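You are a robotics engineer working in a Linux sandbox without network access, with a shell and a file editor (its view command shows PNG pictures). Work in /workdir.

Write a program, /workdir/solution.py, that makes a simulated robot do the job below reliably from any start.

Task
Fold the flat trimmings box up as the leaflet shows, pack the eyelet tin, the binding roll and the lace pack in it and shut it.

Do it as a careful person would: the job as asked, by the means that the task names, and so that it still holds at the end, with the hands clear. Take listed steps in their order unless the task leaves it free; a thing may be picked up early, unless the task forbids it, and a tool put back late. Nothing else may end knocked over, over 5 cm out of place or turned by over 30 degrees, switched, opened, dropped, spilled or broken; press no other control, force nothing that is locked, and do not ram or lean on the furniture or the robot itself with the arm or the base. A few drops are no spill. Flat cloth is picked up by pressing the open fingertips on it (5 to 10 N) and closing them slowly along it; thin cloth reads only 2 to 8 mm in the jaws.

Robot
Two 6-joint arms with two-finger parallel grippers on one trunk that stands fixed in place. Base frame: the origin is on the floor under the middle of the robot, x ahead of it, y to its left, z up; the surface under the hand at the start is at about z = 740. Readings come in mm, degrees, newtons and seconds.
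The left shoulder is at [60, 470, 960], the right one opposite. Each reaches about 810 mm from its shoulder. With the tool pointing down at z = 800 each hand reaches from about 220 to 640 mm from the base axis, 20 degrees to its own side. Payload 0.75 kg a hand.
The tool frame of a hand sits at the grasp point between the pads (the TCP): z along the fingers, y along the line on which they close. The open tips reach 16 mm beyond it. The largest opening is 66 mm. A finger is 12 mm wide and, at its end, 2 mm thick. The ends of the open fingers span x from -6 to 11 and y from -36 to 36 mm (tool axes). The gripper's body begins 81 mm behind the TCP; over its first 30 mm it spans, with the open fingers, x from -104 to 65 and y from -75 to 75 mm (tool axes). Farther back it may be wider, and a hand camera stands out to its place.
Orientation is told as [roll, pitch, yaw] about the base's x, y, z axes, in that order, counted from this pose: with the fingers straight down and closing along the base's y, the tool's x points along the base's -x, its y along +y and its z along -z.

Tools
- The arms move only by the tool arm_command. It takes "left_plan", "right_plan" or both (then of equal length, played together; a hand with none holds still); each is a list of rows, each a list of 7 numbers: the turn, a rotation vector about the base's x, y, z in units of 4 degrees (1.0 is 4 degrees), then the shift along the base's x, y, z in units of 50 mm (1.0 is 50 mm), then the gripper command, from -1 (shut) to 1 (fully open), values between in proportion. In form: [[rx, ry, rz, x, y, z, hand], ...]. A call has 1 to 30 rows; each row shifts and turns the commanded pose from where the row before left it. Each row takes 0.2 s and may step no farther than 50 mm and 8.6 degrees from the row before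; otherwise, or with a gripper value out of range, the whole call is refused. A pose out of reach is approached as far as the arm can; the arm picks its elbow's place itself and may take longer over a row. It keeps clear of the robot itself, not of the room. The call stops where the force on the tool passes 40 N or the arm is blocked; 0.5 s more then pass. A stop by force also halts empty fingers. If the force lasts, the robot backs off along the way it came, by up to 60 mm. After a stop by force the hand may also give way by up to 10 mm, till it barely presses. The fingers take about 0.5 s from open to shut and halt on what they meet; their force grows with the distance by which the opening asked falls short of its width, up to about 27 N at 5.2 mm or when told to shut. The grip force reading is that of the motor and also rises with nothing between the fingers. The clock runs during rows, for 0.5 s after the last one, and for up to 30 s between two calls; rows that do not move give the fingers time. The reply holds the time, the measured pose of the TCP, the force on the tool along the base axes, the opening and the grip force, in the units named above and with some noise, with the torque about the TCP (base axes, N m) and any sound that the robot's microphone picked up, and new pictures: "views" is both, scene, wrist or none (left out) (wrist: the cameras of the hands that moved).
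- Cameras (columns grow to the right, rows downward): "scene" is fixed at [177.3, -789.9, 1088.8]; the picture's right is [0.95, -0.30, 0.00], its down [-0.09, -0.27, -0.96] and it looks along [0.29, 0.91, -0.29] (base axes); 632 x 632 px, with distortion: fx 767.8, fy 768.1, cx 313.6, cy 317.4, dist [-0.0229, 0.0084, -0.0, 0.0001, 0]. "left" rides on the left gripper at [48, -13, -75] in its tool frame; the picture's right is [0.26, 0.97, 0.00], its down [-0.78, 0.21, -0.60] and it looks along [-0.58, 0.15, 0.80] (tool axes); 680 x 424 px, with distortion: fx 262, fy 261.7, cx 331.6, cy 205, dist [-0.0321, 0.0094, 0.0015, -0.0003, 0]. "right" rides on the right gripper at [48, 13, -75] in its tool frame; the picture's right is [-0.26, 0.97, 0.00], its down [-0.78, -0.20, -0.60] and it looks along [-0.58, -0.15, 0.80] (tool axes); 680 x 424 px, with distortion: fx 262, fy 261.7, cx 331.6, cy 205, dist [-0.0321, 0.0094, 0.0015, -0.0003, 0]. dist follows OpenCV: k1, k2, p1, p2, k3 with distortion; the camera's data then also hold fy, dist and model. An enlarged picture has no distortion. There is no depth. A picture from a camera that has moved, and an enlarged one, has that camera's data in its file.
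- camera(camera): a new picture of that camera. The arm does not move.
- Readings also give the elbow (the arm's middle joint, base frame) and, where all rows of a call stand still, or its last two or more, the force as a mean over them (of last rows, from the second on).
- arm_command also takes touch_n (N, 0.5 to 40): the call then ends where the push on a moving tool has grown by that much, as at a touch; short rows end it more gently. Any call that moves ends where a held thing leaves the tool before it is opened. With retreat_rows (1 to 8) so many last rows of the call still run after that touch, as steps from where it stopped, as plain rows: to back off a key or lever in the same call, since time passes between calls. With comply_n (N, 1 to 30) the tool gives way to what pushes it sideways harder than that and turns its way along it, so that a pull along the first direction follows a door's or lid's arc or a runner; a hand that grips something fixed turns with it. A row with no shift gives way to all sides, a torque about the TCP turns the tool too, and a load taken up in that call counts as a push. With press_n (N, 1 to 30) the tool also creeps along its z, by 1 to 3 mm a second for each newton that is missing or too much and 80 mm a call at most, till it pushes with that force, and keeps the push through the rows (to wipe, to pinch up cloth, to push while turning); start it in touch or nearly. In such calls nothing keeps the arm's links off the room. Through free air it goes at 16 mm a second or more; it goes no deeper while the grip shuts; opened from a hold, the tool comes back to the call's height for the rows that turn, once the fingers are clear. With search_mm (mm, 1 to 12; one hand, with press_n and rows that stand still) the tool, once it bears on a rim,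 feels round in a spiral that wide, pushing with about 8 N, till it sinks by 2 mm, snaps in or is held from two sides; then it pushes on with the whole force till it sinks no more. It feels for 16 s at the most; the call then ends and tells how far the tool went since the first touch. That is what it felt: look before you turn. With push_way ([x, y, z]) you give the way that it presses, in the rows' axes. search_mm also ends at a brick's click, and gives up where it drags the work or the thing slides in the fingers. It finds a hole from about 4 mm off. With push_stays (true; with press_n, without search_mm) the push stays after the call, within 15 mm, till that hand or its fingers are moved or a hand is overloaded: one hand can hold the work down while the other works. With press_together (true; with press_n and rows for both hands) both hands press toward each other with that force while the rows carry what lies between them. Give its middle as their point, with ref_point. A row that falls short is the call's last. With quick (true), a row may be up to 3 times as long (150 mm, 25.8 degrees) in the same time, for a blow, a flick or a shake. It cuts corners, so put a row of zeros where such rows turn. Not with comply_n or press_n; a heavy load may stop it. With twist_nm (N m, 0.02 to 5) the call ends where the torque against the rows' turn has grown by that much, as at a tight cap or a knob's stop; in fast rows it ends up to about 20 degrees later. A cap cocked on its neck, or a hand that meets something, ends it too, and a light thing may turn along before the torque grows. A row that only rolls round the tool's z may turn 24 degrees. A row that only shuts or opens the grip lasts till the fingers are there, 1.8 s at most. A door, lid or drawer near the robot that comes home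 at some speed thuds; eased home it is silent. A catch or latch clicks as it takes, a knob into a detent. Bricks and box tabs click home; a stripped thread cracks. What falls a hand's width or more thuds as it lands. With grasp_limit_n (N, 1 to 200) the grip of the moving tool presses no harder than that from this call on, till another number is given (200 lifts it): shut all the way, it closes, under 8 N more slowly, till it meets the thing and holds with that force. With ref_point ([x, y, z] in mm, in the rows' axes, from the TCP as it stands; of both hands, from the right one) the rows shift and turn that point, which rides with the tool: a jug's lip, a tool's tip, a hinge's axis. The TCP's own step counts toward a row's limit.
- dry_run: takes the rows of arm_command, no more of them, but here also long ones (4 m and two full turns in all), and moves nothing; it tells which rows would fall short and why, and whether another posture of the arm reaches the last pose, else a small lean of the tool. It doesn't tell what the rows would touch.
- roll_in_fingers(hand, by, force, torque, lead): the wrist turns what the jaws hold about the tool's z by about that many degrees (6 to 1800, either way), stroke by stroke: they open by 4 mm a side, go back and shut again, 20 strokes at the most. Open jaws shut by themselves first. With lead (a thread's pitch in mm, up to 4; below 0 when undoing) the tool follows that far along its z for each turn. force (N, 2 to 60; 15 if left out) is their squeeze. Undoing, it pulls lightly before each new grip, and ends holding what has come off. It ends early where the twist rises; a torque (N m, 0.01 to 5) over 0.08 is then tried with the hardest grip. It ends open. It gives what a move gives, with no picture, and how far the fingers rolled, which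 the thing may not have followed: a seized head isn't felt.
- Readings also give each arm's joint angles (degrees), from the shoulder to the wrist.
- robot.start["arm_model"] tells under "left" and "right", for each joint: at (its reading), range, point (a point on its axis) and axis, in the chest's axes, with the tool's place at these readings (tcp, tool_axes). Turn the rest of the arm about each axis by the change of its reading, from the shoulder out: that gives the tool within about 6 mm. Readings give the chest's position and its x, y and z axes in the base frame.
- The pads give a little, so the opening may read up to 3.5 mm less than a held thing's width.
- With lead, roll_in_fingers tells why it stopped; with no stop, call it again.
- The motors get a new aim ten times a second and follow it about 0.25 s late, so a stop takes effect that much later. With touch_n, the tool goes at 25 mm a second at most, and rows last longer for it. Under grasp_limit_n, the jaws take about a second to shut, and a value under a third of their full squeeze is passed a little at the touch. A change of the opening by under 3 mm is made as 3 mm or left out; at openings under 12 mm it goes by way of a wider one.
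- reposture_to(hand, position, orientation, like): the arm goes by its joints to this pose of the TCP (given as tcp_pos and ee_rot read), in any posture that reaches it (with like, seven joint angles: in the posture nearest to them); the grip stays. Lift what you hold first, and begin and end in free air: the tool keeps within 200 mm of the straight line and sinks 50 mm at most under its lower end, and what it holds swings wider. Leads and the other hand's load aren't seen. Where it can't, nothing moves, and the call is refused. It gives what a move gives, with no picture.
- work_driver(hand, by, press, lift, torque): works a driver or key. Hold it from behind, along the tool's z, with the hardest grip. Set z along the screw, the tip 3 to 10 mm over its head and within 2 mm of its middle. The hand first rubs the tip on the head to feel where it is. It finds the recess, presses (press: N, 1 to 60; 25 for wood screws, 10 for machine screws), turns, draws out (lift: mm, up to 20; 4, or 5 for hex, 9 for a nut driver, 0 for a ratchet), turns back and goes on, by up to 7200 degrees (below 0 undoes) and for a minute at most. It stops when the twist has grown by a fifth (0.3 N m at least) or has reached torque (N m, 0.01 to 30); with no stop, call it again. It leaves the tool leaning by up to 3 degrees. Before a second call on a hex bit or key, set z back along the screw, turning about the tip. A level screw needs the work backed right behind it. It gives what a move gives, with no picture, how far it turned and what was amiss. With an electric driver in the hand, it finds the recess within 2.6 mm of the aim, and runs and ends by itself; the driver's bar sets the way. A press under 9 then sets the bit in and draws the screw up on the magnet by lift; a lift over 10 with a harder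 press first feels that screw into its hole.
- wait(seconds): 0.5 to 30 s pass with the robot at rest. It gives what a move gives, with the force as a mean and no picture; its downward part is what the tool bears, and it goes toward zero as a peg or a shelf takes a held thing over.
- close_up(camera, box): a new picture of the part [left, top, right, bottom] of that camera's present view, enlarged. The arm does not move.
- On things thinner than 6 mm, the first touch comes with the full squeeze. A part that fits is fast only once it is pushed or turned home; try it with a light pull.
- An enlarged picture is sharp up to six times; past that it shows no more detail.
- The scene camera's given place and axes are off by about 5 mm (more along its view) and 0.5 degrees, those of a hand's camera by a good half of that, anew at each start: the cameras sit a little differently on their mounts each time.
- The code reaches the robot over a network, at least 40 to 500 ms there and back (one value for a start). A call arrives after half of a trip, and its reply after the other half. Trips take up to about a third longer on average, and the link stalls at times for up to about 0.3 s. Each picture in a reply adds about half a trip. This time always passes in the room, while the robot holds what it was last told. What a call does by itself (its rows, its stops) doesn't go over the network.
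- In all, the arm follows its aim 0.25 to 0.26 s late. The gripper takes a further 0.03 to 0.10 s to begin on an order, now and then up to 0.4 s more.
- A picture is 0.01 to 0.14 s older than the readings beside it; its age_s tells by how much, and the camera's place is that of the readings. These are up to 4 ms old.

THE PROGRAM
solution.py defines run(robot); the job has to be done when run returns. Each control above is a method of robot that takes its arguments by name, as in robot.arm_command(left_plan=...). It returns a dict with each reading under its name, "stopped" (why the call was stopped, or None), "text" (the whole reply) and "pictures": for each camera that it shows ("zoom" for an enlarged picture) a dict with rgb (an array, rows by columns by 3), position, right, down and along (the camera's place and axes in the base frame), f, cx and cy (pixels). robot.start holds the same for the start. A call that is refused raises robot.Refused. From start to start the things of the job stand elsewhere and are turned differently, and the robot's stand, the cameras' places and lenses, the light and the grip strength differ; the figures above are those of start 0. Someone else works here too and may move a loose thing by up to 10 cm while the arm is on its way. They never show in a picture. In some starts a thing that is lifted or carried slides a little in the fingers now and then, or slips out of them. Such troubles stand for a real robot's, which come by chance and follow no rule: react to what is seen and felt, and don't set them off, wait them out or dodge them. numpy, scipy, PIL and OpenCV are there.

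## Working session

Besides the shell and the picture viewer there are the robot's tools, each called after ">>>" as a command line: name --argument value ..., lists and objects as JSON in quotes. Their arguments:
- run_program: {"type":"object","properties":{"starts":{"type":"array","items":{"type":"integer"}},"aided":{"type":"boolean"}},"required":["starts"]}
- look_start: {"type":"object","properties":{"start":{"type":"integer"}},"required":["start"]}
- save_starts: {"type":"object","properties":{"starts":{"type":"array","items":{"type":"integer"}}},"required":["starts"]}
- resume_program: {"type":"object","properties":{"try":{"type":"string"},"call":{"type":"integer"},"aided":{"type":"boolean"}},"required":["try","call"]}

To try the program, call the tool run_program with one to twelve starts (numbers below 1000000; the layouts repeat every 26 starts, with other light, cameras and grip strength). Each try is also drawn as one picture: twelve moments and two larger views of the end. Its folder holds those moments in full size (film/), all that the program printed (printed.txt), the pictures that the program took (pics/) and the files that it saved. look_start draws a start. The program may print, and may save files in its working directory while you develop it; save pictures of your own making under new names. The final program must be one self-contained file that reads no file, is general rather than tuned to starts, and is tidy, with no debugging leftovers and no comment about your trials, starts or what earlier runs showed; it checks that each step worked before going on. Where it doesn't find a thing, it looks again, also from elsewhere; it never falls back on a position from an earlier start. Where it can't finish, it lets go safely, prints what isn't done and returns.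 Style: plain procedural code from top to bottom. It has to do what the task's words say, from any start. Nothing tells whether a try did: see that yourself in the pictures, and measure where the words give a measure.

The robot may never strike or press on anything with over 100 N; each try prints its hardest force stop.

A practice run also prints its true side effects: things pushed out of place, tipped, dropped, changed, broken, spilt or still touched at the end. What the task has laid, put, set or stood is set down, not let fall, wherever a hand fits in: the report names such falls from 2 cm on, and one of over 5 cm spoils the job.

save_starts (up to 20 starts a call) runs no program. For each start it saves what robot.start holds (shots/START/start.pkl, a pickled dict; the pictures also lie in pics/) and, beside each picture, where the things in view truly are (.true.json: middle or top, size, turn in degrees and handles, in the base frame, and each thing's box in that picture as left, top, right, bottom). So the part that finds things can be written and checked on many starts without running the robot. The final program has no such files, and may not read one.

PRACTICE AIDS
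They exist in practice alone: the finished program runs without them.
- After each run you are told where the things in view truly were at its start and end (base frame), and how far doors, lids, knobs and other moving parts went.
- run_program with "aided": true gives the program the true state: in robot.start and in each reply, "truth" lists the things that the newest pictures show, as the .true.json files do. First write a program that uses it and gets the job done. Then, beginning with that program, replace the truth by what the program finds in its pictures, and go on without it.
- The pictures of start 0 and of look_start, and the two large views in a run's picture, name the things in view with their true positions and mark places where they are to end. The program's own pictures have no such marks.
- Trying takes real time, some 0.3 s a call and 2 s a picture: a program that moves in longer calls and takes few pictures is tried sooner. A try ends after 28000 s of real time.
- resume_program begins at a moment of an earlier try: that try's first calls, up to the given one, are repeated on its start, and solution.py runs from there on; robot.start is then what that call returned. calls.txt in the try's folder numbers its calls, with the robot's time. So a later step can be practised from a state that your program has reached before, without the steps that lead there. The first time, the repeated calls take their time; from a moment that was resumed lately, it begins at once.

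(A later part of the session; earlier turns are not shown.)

```bash
cd /workdir/dev && cat p7_run.py p9_dev.py
```

```text
# ---------------------------------------------------------------- the job

def draw_back(h):
    """Takes a hand up and home by plain commands, wherever it has got to."""
    step = (15 * UP + 5 * unit((shoulder(h) - pose(h)[0]) * [1, 1, 0])) / 50
    for _ in range(5):
        if pose(h)[0][2] < TABLE + 140:
            call("arm_command", views="none", **{h + "_plan": [[0, 0, 0, *map(float, step), S.gap[h] / 33 - 1]] * 4})
    command_joints(h, joints_for(h, home(h), reaching(h, home(h))))


def let_go():
    """After trouble: sets down what is held, opens the fingers a little and draws both hands back."""
    def attempt(*steps):
        for step in steps:
            with contextlib.suppress(Trouble):
                return step()

    def set_down(h):
        p, R = pose(h)
        move(h, (p, R, None, ZERO), (np.r_[p[:2], TABLE + 4 + CARD * is_inside(p) + corner_rise(R)],), step=5)

    def back_off(h):
        p, R = pose(h)
        move(h, (p, R, None, ZERO), fingers(S.gap[h]), STAY, (p - 30 * R[:, 2] + 25 * UP,), step=8, grasp_limit_n=200)
        park(h)

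    h, S.held = S.held, None
    if h and opening(h) > 15:
        attempt(lambda: set_down(h), lambda: set_down(h))
    for h in sorted(set(HANDS) - S.idle | S.lost, key=lambda h: (norm(S.goal[h][2]), h)):
        S.gap[h] = min(66, opening(h) + 10) if opening(h) > 1 else 0
        attempt(lambda: back_off(h), lambda: back_off(h), lambda: draw_back(h), lambda: draw_back(h))


def repeat(what, done, step, look, tries=4):
    """Does a step and looks at the outcome, again and again till it is done."""
    for _ in range(tries):
        if done():
            return
        try:
            note("==", what)  #dev
            step()
        except Trouble as trouble:
            print(f"{what}: {trouble}")
            note("TROUBLE", trouble)  #dev
            let_go()
        look()
    if not done():
        raise Trouble(f"could not {what}")


def move_box(index, slack=1):
    """Brings the box to one of its stations, having cleared the table for this and the later ones."""
    place = stations()[index]
    if lies_at(place, slack):
        return
    note_things(overview())
    area, flat = work_area(index), angle("far side") < 60
    for name in WIDTH:
        repeat(f"put the {name} aside", lambda: apart(outline_of(name, S.things[name]), area) > (35 if flat else 20),
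               lambda: put_aside(name, area), see)
    slide = drag_blank if flat else slide_by_wall
    repeat("move the box", lambda: lies_at(place), lambda: slide(place), see)


def fold_up(name, station, least, top, asides, hands, spots):
    """Folds a panel up from the table till it stays at the least angle; the first of the hands bends it over."""
    tops = [top]

    def step():
        move_box(station, slack=1.5)
        if angle(name) < 10:
            start_crease(name, asides[0], hands)
        else:
            if angle(name) > least - 20:
                tops.append(min(tops[-1] + 8, 170))
            bend_over(name, asides[1], hands[0], spots, tops[-1])

    repeat(f"fold the {name} up", lambda: angle(name) > least, step, lambda: see(*beyond(name)), tries=8)


def fold_sides():
    fold_up("far side", FOR_FAR, 75, 137, (25, 17), [lid_hand()], [(-10, -45, 90), (-30, -45, 90)])
    fold_up("near side", FOR_NEAR, 75, 143, (-48, -34), [front_hand()], [(10, 25, 90), (10, 25, 0), (30, 45, 90)])


def fold_ears():
    def step():
        move_box(STATION[s], slack=1.5)
        fold_ear(s, end)

    for s, end, name in ((NEAR, 1, "near back ear"), (NEAR, -1, "near front ear"), (FAR, 1, "far back ear"), (FAR, -1, "far front ear")):
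        repeat(f"fold the {name} in", lambda: angle(name) > 74, step, lambda: see(name), tries=5)


def lock_front():
    def step():
        fold_ears()
        move_box(FOR_FAR, slack=2)
        bend = angle("wall top") + angle("inner wall")
        if angle("front wall") > 18:
            roll_front()
        elif bend > 42:
            raise_front()
        elif bend > 7:
            crease_wall_top()
        else:
            start_wall_top()

    guesses = [dict(zip(FRONT, angles)) for angles in
               ((0, 0, 0), (0, 14, 0), (0, 20, 15), (0, 40, 5), (0, 40, 28), (30, 38, 10), (50, 45, 25), (51, 55, 55), (89, 88, 92))]
    repeat("lock the front wall", lambda: S.clicks and angle("front wall") > 80,
           step, lambda: see(guesses=guesses), tries=10)
    S.est = folded(S.est, {"front wall": 89, "wall top": 88, "inner wall": 92, "near front ear": 90, "far front ear": 90})
    S.hidden = {"inner wall", "near front ear", "far front ear"}
    S.fixed = {*FRONT, *S.hidden}


def fold_lid():
    lid, front = lid_hand(), front_hand()
    fold_up("near wing", FOR_LID, 88, 161, (0, 0), [front, lid], [(30, 200, 0), (30, 200, 90), (50, 210, 90)])
    fold_up("far wing", FOR_LID, 88, 161, (15, 15), [lid, front], [(-15, 150, 0), (-15, 150, 90), (-30, 130, 90)])
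    fold_up("flap", FOR_LID, 50, 113, (20, 20), [lid, front], [(0, 155, 90), (0, 135, 90), (0, 155, 0)])


def lift_lid():
    move_box(FOR_PACKING)
    repeat("raise the back wall", lambda: angle("back wall") > 33, raise_back, lambda: see("back wall", "lid"), tries=5)


def pack_things():
    def look(name):
        see()
        if name not in note_things(S.views):
            find_thing(name)

    note_things(overview())
    for _ in range(3):
        for name in WIDTH:
            repeat(f"pack the {name}", lambda: is_packed(name), lambda: pack(name), lambda: look(name), tries=5)
    if not all(is_packed(name) for name in WIDTH):
        raise Trouble("the things don't stay in their places")


def shut_box():
    def is_tucked():
        return angle("back wall") > 80 and angle("back wall") + angle("lid") > 160

    def is_flush():
        flush, ajar = [overlap(S.views, folded(S.est, {"lid": total - angle("back wall")})) for total in (180, 172)]
        note("flush", flush - ajar)  #dev
        return flush > ajar

    def step():
        if is_tucked():
            press_lid()
        else:
            shut_lid()

    guesses = [{"back wall": back, "lid": lid, "flap": flap} for back, lid, flap in
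               ((42, 0, 60), (48, 15, 60), (50, 35, 65), (55, 50, 70), (70, 65, 70), (86, 82, 90), (87, 93, 87))]
    repeat("shut the lid", lambda: is_tucked() and is_flush(), step, lambda: see("back wall", "lid", guesses=guesses), tries=5)


def find_everything():
    for camera in CAMERAS:
        learn_camera(camera, S.robot.start["pictures"][camera])
    for h in HANDS:
        command_joints(h, read_joints(h))
    views = find_blank()
    S.front, *S.ends = find_table(views)
    note_things(views)
    note("table", S.front, S.ends, S.things)  #dev
    for name in WIDTH:
        if name not in S.things:
            find_thing(name)


def run(robot):
    vars(S).update(robot=robot, reply=robot.start, clicks=0, mirror=1, held=None, lens={}, things={}, tried={}, fixed=set(), hidden=set(), lost=set(),
                   idle=set(HANDS), command={}, goal={}, bias={}, gap=dict.fromkeys(HANDS, 66))
    S.est = {"box": np.array([440.0, -57, 0]), **{name: np.zeros(1) for name in FOLDS},
             **{h + " joints": np.zeros(6) for h in HANDS}, **{camera + " camera": np.zeros(6) for camera in CAMERAS}}
    steps = [("finding the blank and the things", find_everything), ("the sides", fold_sides), ("the ears", fold_ears),
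             ("the front wall", lock_front), ("the lid's flaps", fold_lid), ("the back wall", lift_lid),
             ("packing", pack_things), ("shutting", shut_box)]
    first = begin(robot)  #dev
    for index, (_, step) in enumerate(steps):
        if not first <= index <= LAST: continue  #dev
        S.stage = index  #dev
        try:
            step()
        except Trouble as trouble:
            let_go()
            print(f"Stopped: {trouble}. Not done: {', '.join(what for what, _ in steps[index:])}.")
            note("GAVE UP", trouble)  #dev
            return
    print("The box is folded, packed and shut.")
# ---------------------------------------------------------------- development only
np.set_printoptions(precision=1, suppress=True, linewidth=250)
S.calls = 0; S.truth = {}; S.verbose = 0; S.keep = 0; S.stage = 0; LAST = 9; RESUME = None; VERBOSE = 0; DRAGS = 0; TRIES = 8; STAGE = None; KEEP = 0
def plain(x):
    if isinstance(x, (float, np.floating)): return round(float(x), 1)
    if isinstance(x, np.ndarray): return str(x.round(1)) if x.ndim < 2 else 'R'
    if isinstance(x, (list, tuple)): return '(' + ' '.join(str(plain(y)) for y in x) + ')'
    if isinstance(x, dict): return ' '.join(f'{k}:{plain(v)}' for k, v in x.items())
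    return x
def note(*a): print(' '.join(' '.join(str(plain(x)) for x in (S.calls, *a)).replace('[ ', '[').split()), file=open('log.txt', 'a'))
CAP = 2400
S.peak = {h: (0, 0) for h in HANDS}; S.foreseen = {}
def foresee(h, q, lag, force):
    lev, sag, play = statics(h, q); fore = rz(q[0]) @ ry(q[1] + q[2] - 90)
    axes = np.array([UP, rz(q[0])[:, 1], rz(q[0])[:, 1], fore[:, 0], (fore @ rx(q[3]))[:, 1], forward(h, q)[1][:, 2]])
    S.foreseen[h] = F = np.linalg.lstsq(np.c_[lev, axes], lag * play * SERVO, rcond=0.01)[0][:3] + force
    S.peak[h] = max(S.peak[h], (norm(F), q[2]))
def took(reply):
    for h in HANDS:
        if h in S.foreseen and h + '_wrist_force' in reply:
            print(S.calls, h, *np.round(reply[h + '_wrist_force']), *np.round(-S.foreseen.pop(h)), round(S.peak[h][0]), round(read_joints(h)[2]), file=open('force.txt', 'a'))
            S.peak[h] = (0, 0)
    if reply.get('time_s', 0) > CAP: note('CAP'); raise RuntimeError('cap')
    if 'truth' in reply and reply.get('pictures'):
        for t in reply['truth']: S.truth[t['name']] = dict(t, call=S.calls)
def save(force=False):
    if S.keep or force:
        state = {k: v for k, v in vars(S).items() if k not in ('robot', 'views')}
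        state['reply'] = {k: v for k, v in S.reply.items() if k != 'pictures'}
        state['lens'] = {c: SimpleNamespace(**{**vars(l), 'picture': {**l.picture, 'rgb': np.zeros((*l.picture['rgb'].shape[:2], 0))}}) for c, l in S.lens.items()}
        pickle.dump(state, open('state%d.pkl' % S.calls, 'wb'))
def begin(robot):
    global RESUME, STAGE, LAST
    took(robot.start); S.verbose = VERBOSE
    if isinstance(RESUME, list):
        when = lambda run, n: float(open(f'/workdir/runs/{run}/calls.txt').read().split('\n')[n - 1].split()[1])
        run, n, STAGE = min(RESUME, key=lambda x: abs(when(*x[:2]) - robot.start['time_s']))
        RESUME, LAST = f'/workdir/runs/{run}/state{n}.pkl', STAGE
        note('resume', run, n, robot.start['time_s'], when(run, n))
    if RESUME:
        vars(S).update(pickle.load(open(RESUME, 'rb'))); S.verbose = VERBOSE
        if 'left_tcp_pos' in robot.start: S.reply = robot.start
    S.keep = KEEP
    return S.stage if STAGE is None else STAGE
def true_name(name):
    for s, which in WHICH.items():
        if name.startswith(which): return 'flat trimmings box ' + ('left ' if s * S.mirror < 0 else 'right ') + name[len(which):].replace('wing', 'lid wing')
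    return 'flat trimmings box ' + name.replace('flap', 'lid flap')
def true_est():
    b = S.truth['flat trimmings box']; e = {'box': np.array([*b['centre'][:2], b['yaw']])}
    for n in FOLDS: e[n] = np.array([S.truth.get(true_name(n), {}).get('now', 0.0)])
    return e
def short(n): return ''.join(w[0] for w in n.split()) if n not in ('flap', 'far wing', 'near wing') else {'flap': 'fl', 'far wing': 'fwg', 'near wing': 'nwg'}[n]
def report(tag, views, est=None):
    est = est or S.est; t = true_est() if S.truth else None
    d = est['box'] - t['box'] if t else ZERO; d = np.r_[d[:2], wrap(d[2])]
    note(tag, 'agree %.2f' % agreement(views, est)[0], est['box'], d if t else '', ' '.join(
        '%s=%.0f' % (short(n), est[n][0]) + ('/%.0f' % t[n][0] if t and true_name(n) in S.truth and S.calls - S.truth[true_name(n)]['call'] < 4 and abs(t[n][0] - est[n][0]) > 3.5 else '')
        for n in FOLDS if n not in S.fixed and (abs(est[n][0] - getattr(S, 'shown', {}).get(n, 0)) > 3.5 or t and true_name(n) in S.truth and S.calls - S.truth[true_name(n)]['call'] < 4 and abs(t[n][0] - est[n][0]) > 3.5)))
    S.shown = {n: est[n][0] for n in FOLDS}
    if tag == 'blank': note({k: est[k] for k in CALIBRATION if k != 'box'})
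    pickle.dump(([(v.camera, v.picture) for v in views], est, S.truth), open('views%d.pkl' % S.calls, 'wb')) if tag != 'blank' else None
    save(True)
def trace(h, *a):
    level = VERBOSE.get(S.stage, 0) if isinstance(VERBOSE, dict) else VERBOSE
    if level:
        level = level if S.truth else 1
        if level > 1: call('camera', camera='scene'); save()
        p, R = pose(h); g = opening(h); e = true_est() if level > 1 else None
        names = {3: (*FRONT, 'near side', 'far side', 'near front ear', 'far front ear'), 7: ('back wall', 'lid', 'flap', 'near wing', 'far wing')}.get(S.stage) or [n for n in FOLDS if e and n in PANELS and true_name(n) in S.truth and abs(e[n][0] - angle(n)) > 3.5]
        r0 = lambda x: np.round(x).astype(int)
        note(h[0], *[r0(x) if isinstance(x, np.ndarray) else x for x in a], r0(in_box(p + R[:, 1] * g / 2)), r0(in_box(p - R[:, 1] * g / 2)) if g > 1 else '', 'err', r0(in_box(p) - in_box(S.goal[h][0])), 'g', g,
             ' '.join('%s=%.0f' % (short(n), e[n][0]) for n in names) if e else '', r0(e['box']) if e else '')
```

```bash
cd /workdir/dev && cat p1_core.py p2_box.py
```

```text
"""Folds the flat trimmings box, packs the tin, the roll and the lace pack in it and shuts it.

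Lengths are in mm, angles in degrees, forces in N. The box frame has its origin on the table under the
middle of the floor panel, u across the box (away from the robot), v toward the lid and z up.
"""
import pickle, time, traceback  #dev
import contextlib
from types import SimpleNamespace

import cv2
import numpy as np
from numpy.linalg import norm
from scipy import ndimage
from scipy.spatial.transform import Rotation

S = SimpleNamespace()  # all that is known about the robot and the work


class Trouble(Exception):
    """A step can't go on as planned."""


# ---------------------------------------------------------------- geometry

UP = np.array([0.0, 0.0, 1.0])
ZERO = np.zeros(3)


def sin(a):
    return np.sin(np.radians(a))


def cos(a):
    return np.cos(np.radians(a))


def unit(v):
    return np.asarray(v, float) / norm(v)


def azimuth(d):
    return np.degrees(np.arctan2(d[1], d[0]))


def wrap(a):
    return (a + 180) % 360 - 180


def turn(x, y, z):
    """Rotation matrix of a rotation vector."""
    return cv2.Rodrigues(np.radians([x, y, z]))[0]


def turn_between(A, B):
    """Rotation vector that takes orientation A to B."""
    return np.degrees(cv2.Rodrigues(B @ A.T)[0][:, 0])


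def rx(a):
    return turn(a, 0, 0)


def ry(a):
    return turn(0, a, 0)


def rz(a):
    return turn(0, 0, a)


def swing(e, a):
    """The level direction e raised by the angle a."""
    return cos(a) * e + sin(a) * UP


def keyframe(table, k):
    """Row k of a table, interpolated between whole numbers."""
    return [np.interp(k, range(len(table)), column) for column in zip(*table)]


# ---------------------------------------------------------------- the arms

HANDS = ("left", "right")
SIDE = {"left": 1, "right": -1}
OTHER = {"left": "right", "right": "left"}
DOWNWARD = np.diag([-1.0, 1.0, -1.0])  # tool axes at orientation [0, 0, 0]
FLANGE = np.array([[0, 0, 1.0], [0, 1, 0], [-1, 0, 0]])
TIP = np.array([2.5, 0, 16])  # between the fingertips, in the tool frame
UPPER_ARM = np.array([59.55, 0, 300])
FOREARM, WRIST = 300.0, 199.7
LOWEST = np.array([-170, -100, 0, -175, 8, -174.0])
HIGHEST = np.array([170, 69, 175, 175, 125, 174.0])
SERVO = np.radians([55, 250, 250, 40, 90, 40.0])  # joint stiffness, N m a degree


def shoulder(h):
    return np.array([60, 470 * SIDE[h], 960.0])


def forward(h, q):
    """TCP and tool axes at the joint angles q."""
    base = rz(q[0])
    fore = base @ ry(q[1] + q[2] - 90)
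    R = fore @ rx(q[3]) @ ry(q[4]) @ rx(q[5]) @ FLANGE
    return shoulder(h) + base @ ry(q[1]) @ UPPER_ARM + FOREARM * fore[:, 0] + WRIST * R[:, 2], R


def inverse(h, tcp, R):
    """Joint angles of a TCP pose; out of reach, the shoulder joint comes out past its end."""
    w = tcp - WRIST * R[:, 2] - shoulder(h)
    upper, d = norm(UPPER_ARM), min(norm(w), 605)
    rise = np.degrees(np.arcsin(w[2] / norm(w)))
    at_shoulder = np.degrees(np.arccos((upper**2 + d**2 - FOREARM**2) / (2 * upper * d)))
    at_wrist = np.degrees(np.arccos((FOREARM**2 + d**2 - upper**2) / (2 * FOREARM * d)))
    q2 = azimuth(UPPER_ARM[::2]) - rise - at_shoulder
    M = (rz(azimuth(w)) @ ry(at_wrist - rise)).T @ R @ FLANGE.T
    return np.array([azimuth(w), q2 + (norm(w) - d) * 9, at_wrist - rise + 90 - q2, azimuth([-M[2, 0], M[1, 0]]),
                     np.degrees(np.arccos(np.clip(M[0, 0], -1, 1))), azimuth([M[0, 2], M[0, 1]])])


def read_joints(h):
    R = Rotation.from_euler("xyz", S.reply[h + "_ee_rot"], degrees=True).as_matrix() @ DOWNWARD
    return inverse(h, np.array(S.reply[h + "_tcp_pos"]), R)


def opening(h):
    return S.reply[h + "_finger_gap"]


def tip_at(h, q):
    """True place of the fingertips and the tool axes when the joints read q."""
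    tcp, R = forward(h, q + S.est[h + " joints"])
    return tcp + R @ TIP, R


def joints_for(h, p, R):
    """What the joints read when the fingertips truly are at p."""
    return inverse(h, p - R @ TIP, R) - S.est[h + " joints"]


def pose(h):
    return tip_at(h, read_joints(h))


def finger(h, e):
    """Inner edge of the fingertip on the side of e."""
    p, R = pose(h)
    return p + R[:, 1] * np.sign(R[:, 1] @ e) * opening(h) / 2


def between(c, R, e, gap):
    """Where the middle of the tips is when the fingertip on the side of e is at c."""
    return c - R[:, 1] * np.sign(R[:, 1] @ e) * gap / 2


def statics(h, q):
    """Lever arms of a force at the tip, and how far weight and friction leave each joint off its command."""
    base = rz(q[0])
    fore = base @ ry(q[1] + q[2] - 90)
    tcp, R = forward(h, q)
    top = shoulder(h)
    elbow = top + base @ ry(q[1]) @ UPPER_ARM
    wrist = elbow + FOREARM * fore[:, 0]
    axes = np.array([UP, base[:, 1], base[:, 1], fore[:, 0], (fore @ rx(q[3]))[:, 1], R[:, 2]])
    points = np.array([top + base @ ry(q[1]) @ [20, 0, 210], elbow + 170 * fore[:, 0],
                       wrist + R @ [-10, 0, 80], tcp + R @ TIP])
    levers = np.cross(axes, points[:, None] - np.array([top, top, elbow, wrist, wrist, wrist])) / 1000
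    weight = -9.81 * (levers[:3, :, 2] * [[0, 0.8, 0, 0, 0, 0], [0, 0.6, 0.6, 0, 0, 0], [1] * 6]).sum(0)
    sag = weight * [0, 0.125, 0.125, 0.6, 0.45, 1.0]
    return levers[3], sag, np.array([0.1, 0.15 + 0.083 * abs(weight[1]), 0.43, 0.17, 0.2, 0.15])


def softness(h):
    """How far the tip gives for each newton, as a matrix."""
    levers = statics(h, read_joints(h))[0]
    return 1000 * levers.T @ np.diag(np.radians(1 / SERVO)) @ levers


def grip(e, lean, t, along=0, flip=1):
    """Tool axes that close along e, the body leaning toward e by lean and toward t by along.

    The camera is on the side of t unless flip is -1."""
    z = -(cos(along) * swing(e, 90 - lean) + sin(along) * t)
    y = swing(e, -lean)
    y = y * np.sign(np.cross(y, z) @ t) * flip
    return np.array([np.cross(y, z), y, z]).T


def reaching(h, p, roll=0):
    """Tool axes that point down at p, leaning toward the shoulder as far as the reach asks for."""
    d = p - shoulder(h)
    return rz(azimuth(d)) @ ry(-np.clip((norm(d[:2]) - 430) / 6.5, 0, 45)) @ rz(roll) @ DOWNWARD


def corner_rise(R):
    """How far the lowest corner of a shut fingertip lies under the middle of its end."""
    return 6 * abs(R[2, 0]) + 2 * abs(R[2, 1])


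# ---------------------------------------------------------------- moving

def call(name, **arguments):
    S.calls += 1  #dev
    try:
        reply = getattr(S.robot, name)(**arguments)
    except S.robot.Refused as refusal:
        S.calls -= 1  #dev
        raise Trouble(f"{name} was refused: {refusal}")
    if "left_tcp_pos" in reply:
        S.reply = reply
    S.clicks += sum(line.count("click") for line in reply["text"].split("\n") if "heard" in line)
    took(reply)  #dev
    return reply


def command_joints(h, q):
    """Brings the hand to a commanded pose that is known exactly."""
    tcp, R = forward(h, q)
    tcp, angles = np.round(tcp), np.round(Rotation.from_matrix(R @ DOWNWARD).as_euler("xyz", degrees=True))
    S.command[h] = inverse(h, tcp, Rotation.from_euler("xyz", angles, degrees=True).as_matrix() @ DOWNWARD)
    as_read = S.command[h] * [-SIDE[h], 1, 1, -SIDE[h], 1, -SIDE[h]]  # the left arm counts its turning joints the other way
    call("reposture_to", hand=h, position=list(tcp), orientation=list(angles), like=list(np.insert(as_read, 2, 0)))
    S.goal[h], S.bias[h] = [*pose(h), ZERO], np.zeros(6)
    S.lost.discard(h)


def go(paths, step=25, swivel=6, **options):
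    """Moves hands together along paths of (tip, axes, opening, force); what is left out or None stays.

    The joints are soft, so each command lies beyond its aim by their sag, friction and load."""
    rows, q, lag = {h: [] for h in paths}, {}, {}
    for h in paths:
        q[h] = read_joints(h)
        levers, sag, play = statics(h, q[h])
        lag[h] = np.clip((S.command[h] - S.bias[h] + sag - q[h] - levers @ S.goal[h][2] / SERVO) / play, -1, 1)
    command, goal, gap = dict(S.command), dict(S.goal), dict(S.gap)
    for points in zip(*paths.values()):
        start = dict(goal)
        for h, point in zip(paths, points):
            given = (*point, None, None, None, None)
            p, R, gap[h], force = [old if new is None else new for old, new in zip((*goal[h][:2], gap[h], goal[h][2]), given)]
            goal[h] = [p, R, force]
        turns = {h: turn_between(start[h][1], goal[h][1]) for h in paths}
        count = max(1, *[int(np.ceil(max(norm(goal[h][0] - start[h][0]) / step, norm(turns[h]) / swivel,
                                         norm(goal[h][2] - start[h][2]) / 6))) for h in paths])
        for k in range(1, count + 1):
            shift = {}
            for h in paths:
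                (p0, R0, f0), (p1, _, f1), t = start[h], goal[h], k / count
                aim, force = joints_for(h, p0 + (p1 - p0) * t, turn(*turns[h] * t) @ R0), f0 + (f1 - f0) * t
                if force[2] < -3.5:
                    before = joints_for(h, p0 + (p1 - p0) * (k - 1) / count, turn(*turns[h] * (k - 1) / count) @ R0)
                    lag[h] = np.clip((aim - before) / 0.12, -1, 1)
                else:
                    lag[h] = np.clip(lag[h] + (aim - q[h]) / 0.12, -1, 1)
                levers, sag, play = statics(h, aim)
                new = aim - sag + play * lag[h] + levers @ force / SERVO + S.bias[h]
                foresee(h, aim, lag[h], force)  #dev
                if (new < LOWEST).any() or (new > HIGHEST).any() or abs(new - command[h]).max() > 90:
                    note("unreachable", new, command[h], [f.name for f in traceback.extract_stack()[-5:-1]])  #dev
                    raise Trouble(f"the {h} hand can't reach that")
                (a, Ra), (b, Rb) = forward(h, command[h]), forward(h, new)
                shift[h] = np.r_[turn_between(Ra, Rb) / 4, (b - a) / 50]
                q[h], command[h] = aim, new
            parts = max(int(max(norm(d[:3]) / 2.1, norm(d[3:]) / 0.98)) + 1 for d in shift.values())
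            for h in paths:
                rows[h] += [[*map(float, shift[h] / parts), float(np.clip(gap[h] / 33 - 1, -1, 1))]] * parts
    S.command, S.goal, S.gap = command, goal, gap
    for i in range(0, len(rows[h]), 30):
        reply = call("arm_command", views="none", **{h + "_plan": rows[h][i:i + 30] for h in paths}, **options)
        short = [f"{key}: {reply[key]}" for key in reply if "out of reach" in key]
        if reply["stopped"] or short:
            for h in HANDS if reply["stopped"] else paths:
                q = read_joints(h)
                S.command[h], S.goal[h], S.bias[h] = q - statics(h, q)[1], [*pose(h), ZERO], np.zeros(6)
                S.lost.add(h)
            note("STOP", reply["stopped"], short)  #dev
            if S.held or "held thing" not in (reply["stopped"] or ""):
                raise Trouble(reply["stopped"] or short[0])
            go({h: [(*goal[h][:2], None, goal[h][2])] for h in HANDS}, step, swivel, **options)  # card has only slid off a finger
            break
    save()  #dev


def move(h, *path, **options):
    go({h: path}, **options)


def pushing(force):
    """A point of a path that changes only the force."""
    return None, None, None, force


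def fingers(gap):
    """A point of a path that changes only the opening."""
    return None, None, gap


STAY = ()


def correct(h):
    """Takes most of the hand's present miss into its next commands."""
    S.bias[h] = S.bias[h] + 0.6 * (joints_for(h, *S.goal[h][:2]) - read_joints(h))


def settle(h, rounds=2):
    for _ in range(rounds):
        if norm(S.goal[h][0] - pose(h)[0]) < 1.2:
            break
        correct(h)
        move(h, STAY)


def glide(h, p):
    """Creeps to p through free air, correcting the miss on the way."""
    start = S.goal[h][0]
    count = int(norm(p - start) / 6) + 1
    for k in range(1, count + 1):
        correct(h)
        move(h, (start + (p - start) * k / count,), step=3)


def follow(h, path, most=6):
    """Leads the tip along a path of (tip, axes, opening, force), pushing harder where it lags in the given plane."""
    extra, plane = ZERO, np.array([way(0, 1), UP])
    for p, R, gap, force in path:
        move(h, (p, R, gap, force + extra), step=5, swivel=4)
        extra = extra + 0.7 * plane.T @ np.linalg.solve(plane @ softness(h) @ plane.T, plane @ (p - pose(h)[0]))
        extra = extra * min(1, most / norm(extra))
        trace(h, extra)  #dev


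def crank(h, place, angles, push=1.0, growth=0.02, most=9):
    """Swings a panel through the angles; place(angle) gives the tip, the tool axes and the way of pushing."""
    last = angles[0]
    for angle in angles:
        p, R, n = place(angle)
        push, last = push + growth * (angle - last), angle
        for _ in range(3):
            move(h, (p, R, None, push * n), step=5)
            miss = p - pose(h)[0]
            lag = miss @ n
            if norm(miss - lag * n) > 22:
                raise Trouble("the finger has been pushed aside")
            push = np.clip(push + 0.7 * lag / (n @ softness(h) @ n), 0, most)
            trace(h, angle, push)  #dev
            if lag < 7:
                break
        else:
            if angle < angles[-1] - 30:
                raise Trouble("the panel doesn't give way")
            break
    return push


# ---------------------------------------------------------------- the box

TABLE = 740.0
CARD = 2.9
NEAR, FAR = -1, 1
WHICH = {NEAR: "near ", FAR: "far "}


def cut_blank():
    """Each panel's parent, the middle of its hinge, its outward direction and its outline on the flat blank."""
    def both(*half):
        return [*half, *[(-u, v) for u, v in reversed(half)]]

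    panels = {
        "floor": (None, (0, 0), (0, 1), both((91.5, -69), (91.5, 69))),
        "front wall": ("floor", (0, -69), (0, -1), both((91.7, -112.1), (91.7, -69))),
        "wall top": ("front wall", (0, -112.1), (0, -1), both((88.3, -118.8), (88.5, -112.1))),
        "inner wall": ("wall top", (0, -118.8), (0, -1), both((85.3, -160), (88, -118.8))),
        "back wall": ("floor", (0, 69), (0, 1), both((91.7, 69), (91.7, 112.1))),
        "lid": ("back wall", (0, 112.1), (0, 1), both((87, 112.1), (87, 240.2))),
        "flap": ("lid", (0, 240.2), (0, 1), both((81.8, 240.2), (70.2, 274.8))),
    }
    for s, which in WHICH.items():
        for name, parent, hinge, out, outline in (
            ("side", which + "side", (91.5, 0), (1, 0), [(91.5, -65.7), (134.7, -65.7), (134.7, 65.7), (91.5, 65.7)]),
            ("back ear", which + "side", (113, 65.7), (0, 1),
             [(95, 65.7), (132.6, 65.7), (132.6, 95.6), (122.6, 114.8), (95, 114.8)]),
            ("front ear", which + "side", (113, -65.7), (0, -1),
             [(94.8, -122), (122.5, -122), (132.5, -103.2), (132.5, -65.7), (94.8, -65.7)]),
            ("wing", "lid", (87, 180), (1, 0),
             [(87, 118), (95.3, 119.1), (106.1, 129.5), (115.9, 143.5), (122.2, 158.4), (122.2, 219.4), (87, 232.7)]),
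        ):
            mirrored = [(s * u, v) for u, v in outline][::s]
            panels[which + name] = ("floor" if name == "side" else parent, (s * hinge[0], hinge[1]), (s * out[0], out[1]), mirrored)
    return {name: SimpleNamespace(parent=parent, hinge=np.array([*hinge, CARD / 2]), out=np.array([*out, 0.0]),
                                  outline=np.array(outline, float),
                                  width=((np.array(outline) - hinge) @ out).max())
            for name, (parent, hinge, out, outline) in panels.items()}


PANELS = cut_blank()
FOLDS = [name for name in PANELS if name != "floor"]


def box_axes(box):
    """The box frame; it is mirrored when the lid lies to the right, so that both cases are worked alike."""
    return rz(box[2]) @ np.diag([S.mirror, 1, 1])


def way(u, v, z=0):
    return box_axes(S.est["box"]) @ [u, v, z]


def at(u, v, z=0):
    return np.array([*S.est["box"][:2], TABLE]) + way(u, v, z)


def in_box(p):
    return (p - at(0, 0)) @ box_axes(S.est["box"])


def angle(name):
    return S.est[name][0]


def frames(est):
    """For each panel the rotation and shift that take a point of the flat blank to its place in the room."""
    placed = {"floor": (box_axes(est["box"]), np.array([*est["box"][:2], TABLE]))}
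    for name in FOLDS:
        panel = PANELS[name]
        (R, t), fold = placed[panel.parent], turn(*est[name][0] * np.array([panel.out[1], -panel.out[0], 0]))
        placed[name] = R @ fold, t + R @ (panel.hinge - fold @ panel.hinge)
    return placed


def cover(step):
    """Points spread over the faces and rims of each panel."""
    points = {}
    for name, panel in PANELS.items():
        outline = panel.outline.astype(np.float32)
        low, high = outline.min(0), outline.max(0)
        grid = [(u, v) for u in np.arange(low[0] + step / 2, high[0], step) for v in np.arange(low[1] + step / 2, high[1], step)
                if cv2.pointPolygonTest(outline, (float(u), float(v)), False) > 0]
        for a, b in zip(outline, np.roll(outline, -1, 0)):
            grid += list(np.linspace(a, b, int(norm(b - a) / step) + 2)[:-1])
        points[name] = np.c_[grid, np.full(len(grid), CARD / 2)]
    return points


COVER = cover(18)


def box_points():
    return np.concatenate([COVER[name] @ R.T + t for name, (R, t) in frames(S.est).items()])


# ---------------------------------------------------------------- keeping clear

TRUNK = 183, 836  # x of its front and z of its top
FINGER_BALLS = np.array([(2.5, 2, 12, 5), (0, 7, -10, 11), (-4, 12, -35, 17), (-6, 15, -62, 20)])
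BODY_BALLS = np.array([(0, y, -95, 23) for y in (-56, -28, 0, 28, 56)] + [
    (-80, 0, -112, 31), (-40, 0, -128, 18), (0, 0, -135, 34), (0, 0, -170, 32), (0, 0, -200, 30)])


def balls(h, p, R, gap):
    """Spheres (x, y, z, radius) that hold the hand and forearm; the first eight are the fingers."""
    opened = FINGER_BALLS + [0, gap / 2, 0, 0]
    hand = np.r_[opened, opened * [1, -1, 1, 1], BODY_BALLS, [(50, -13 * SIDE[h], -80, 20)]]
    hand[:, :3] = (hand[:, :3] - TIP) @ R.T + p
    q = joints_for(h, p, R)
    elbow, wrist = shoulder(h) + rz(q[0]) @ ry(min(q[1], 90)) @ UPPER_ARM, hand[-2, :3]
    return np.r_[hand, [np.r_[wrist + (elbow - wrist) * t, 28] for t in (0.15, 0.3, 0.5, 0.7)]]


def apart(A, B):
    """Least distance between spheres A and the spheres or points B."""
    return (norm(A[:, None, :3] - B[:, :3], axis=2) - A[:, 3:] - (B[:, 3] if B.shape[1] > 3 else 0)).min()


NOBODY = np.zeros((1, 4))


def other_balls(h):
    return balls(OTHER[h], *S.goal[OTHER[h]][:2], S.gap[OTHER[h]])


def room(h, p, R, gap=0, other=None):
    """How comfortably a pose lies within the joints' ranges and clear of the other hand, the table and the trunk.

    The elbow is to stay well bent: on a stretched arm the joints' friction reads as a force that stops the hand."""
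    q, mine = joints_for(h, p, R), balls(h, p, R, gap)
    if other is None and OTHER[h] not in S.idle:
        other = other_balls(h)
    x, _, z = (mine[8:, :3] - mine[8:, 3:]).T
    return min(65 - q[1], (q[2] - 48) / 4, q[4] - 17, 120 - q[4], 166 - abs(q[5]), 166 - abs(q[3]), z.min() - TABLE - 20,
               np.maximum(x - TRUNK[0], z - TRUNK[1]).min(), 99 if other is None else (apart(mine, other) - 8) / 2)


def room_along(h, poses, other=None):
    """The least room at a row of poses, between which the wrist must not have to unwind."""
    rolls = [joints_for(h, *pose[:2])[5] for pose in poses]
    return min(150 - abs(np.diff(rolls)).max(), *[room(h, *pose, other=other) for pose in poses])


def choose(options, score, enough=4, purpose=None):
    """The first of the options that scores enough, or else the best; a way already tried for the purpose counts less."""
    best, tried = None, S.tried.setdefault(purpose, []) if purpose else []
    for option in options:
        value = min(score(*option), enough) - 1.5 * tried.count(option[0])
        if best is None or value > best[0]:
            best = value, option
        if value >= enough:
            break
    note("choose", best[1], round(best[0], 1)) if best[0] < enough else None  #dev
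    tried.append(best[1][0])
    return best[1]


def home(h):
    return np.array([380, 330 * SIDE[h], 950.0])


def travel(h, p, R, gap=None, height=830):
    """Goes up, over by the joints and down to p, clear of the other hand and the box."""
    def raised(p, R, z):
        p = np.r_[p[:2], max(p[2], z)]
        while (q := joints_for(h, p, R))[1] > 64 or q[2] < 58:
            p = p + 6 * unit(shoulder(h) - p + R[:, 2] * WRIST)
        return p

    S.idle.discard(h)
    if OTHER[h] in S.idle and min(apart(balls(h, x, R, 66), other_balls(h)) for x in (p, raised(p, R, height))) < 60:
        travel(OTHER[h], home(OTHER[h]), reaching(OTHER[h], home(OTHER[h])), height=930)
        S.idle.add(OTHER[h])
    if h in S.lost:
        p0, R0 = pose(h)
        move(h, (raised(p0, R0, height), R0, None, ZERO), step=15)
        command_joints(h, joints_for(h, S.goal[h][0] + 10 * UP, R0))
    p0, R0, _ = S.goal[h]
    S.bias[h] = np.zeros(6)
    gap = S.gap[h] if gap is None else gap
    other, box, best = other_balls(h), box_points(), None
    at_home = joints_for(h, home(h), DOWNWARD)
    for back, lift in [(0, 0), (0.1, 0), (0, 40), (0.2, 0), (0.2, 50), (0.4, 0), (0, 90), (0.4, 90), (0.7, 0), (0.7, 110), (1, 110)]:
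        ends = [joints_for(h, raised(x, X, height + lift), X) for x, X in ((p0, R0), (p, R))]
        stops = [ends[0], *[q + back * (at_home - q) * [1, 1, 1, 0, 0, 0] for q in ends], ends[1]]
        path = [tip_at(h, ends[0])]
        for a, b in zip(stops, stops[1:]):
            path += [tip_at(h, q) for q in np.linspace(a, b, int(np.ceil(abs(b - a).max() / 10)) + 1)[1:]]
        spheres = [balls(h, *x, max(gap, S.gap[h])) for x in path]
        free = [apart(x, other) for x in spheres]
        score = min(min(free) - min(25, free[0] - 2, free[-1] - 2), min(apart(x, box) for x in spheres) - 15,
                    min(x[0][2] for x in path) - height + 15)
        if best is None or score > best[0]:
            best = score, path, min(free)
        if score >= 0:
            break
    score, path, free = best
    note("travel", h, round(score), round(free)) if score < 0 else None  #dev
    if min(free, apart(balls(h, p, R, gap), other)) < 0:
        raise Trouble("the hands would meet")
    move(h, (*path[0], None, ZERO), *[(*x, gap) for x in path[1:]], (p, R, gap), STAY, STAY, step=35, swivel=8)
```

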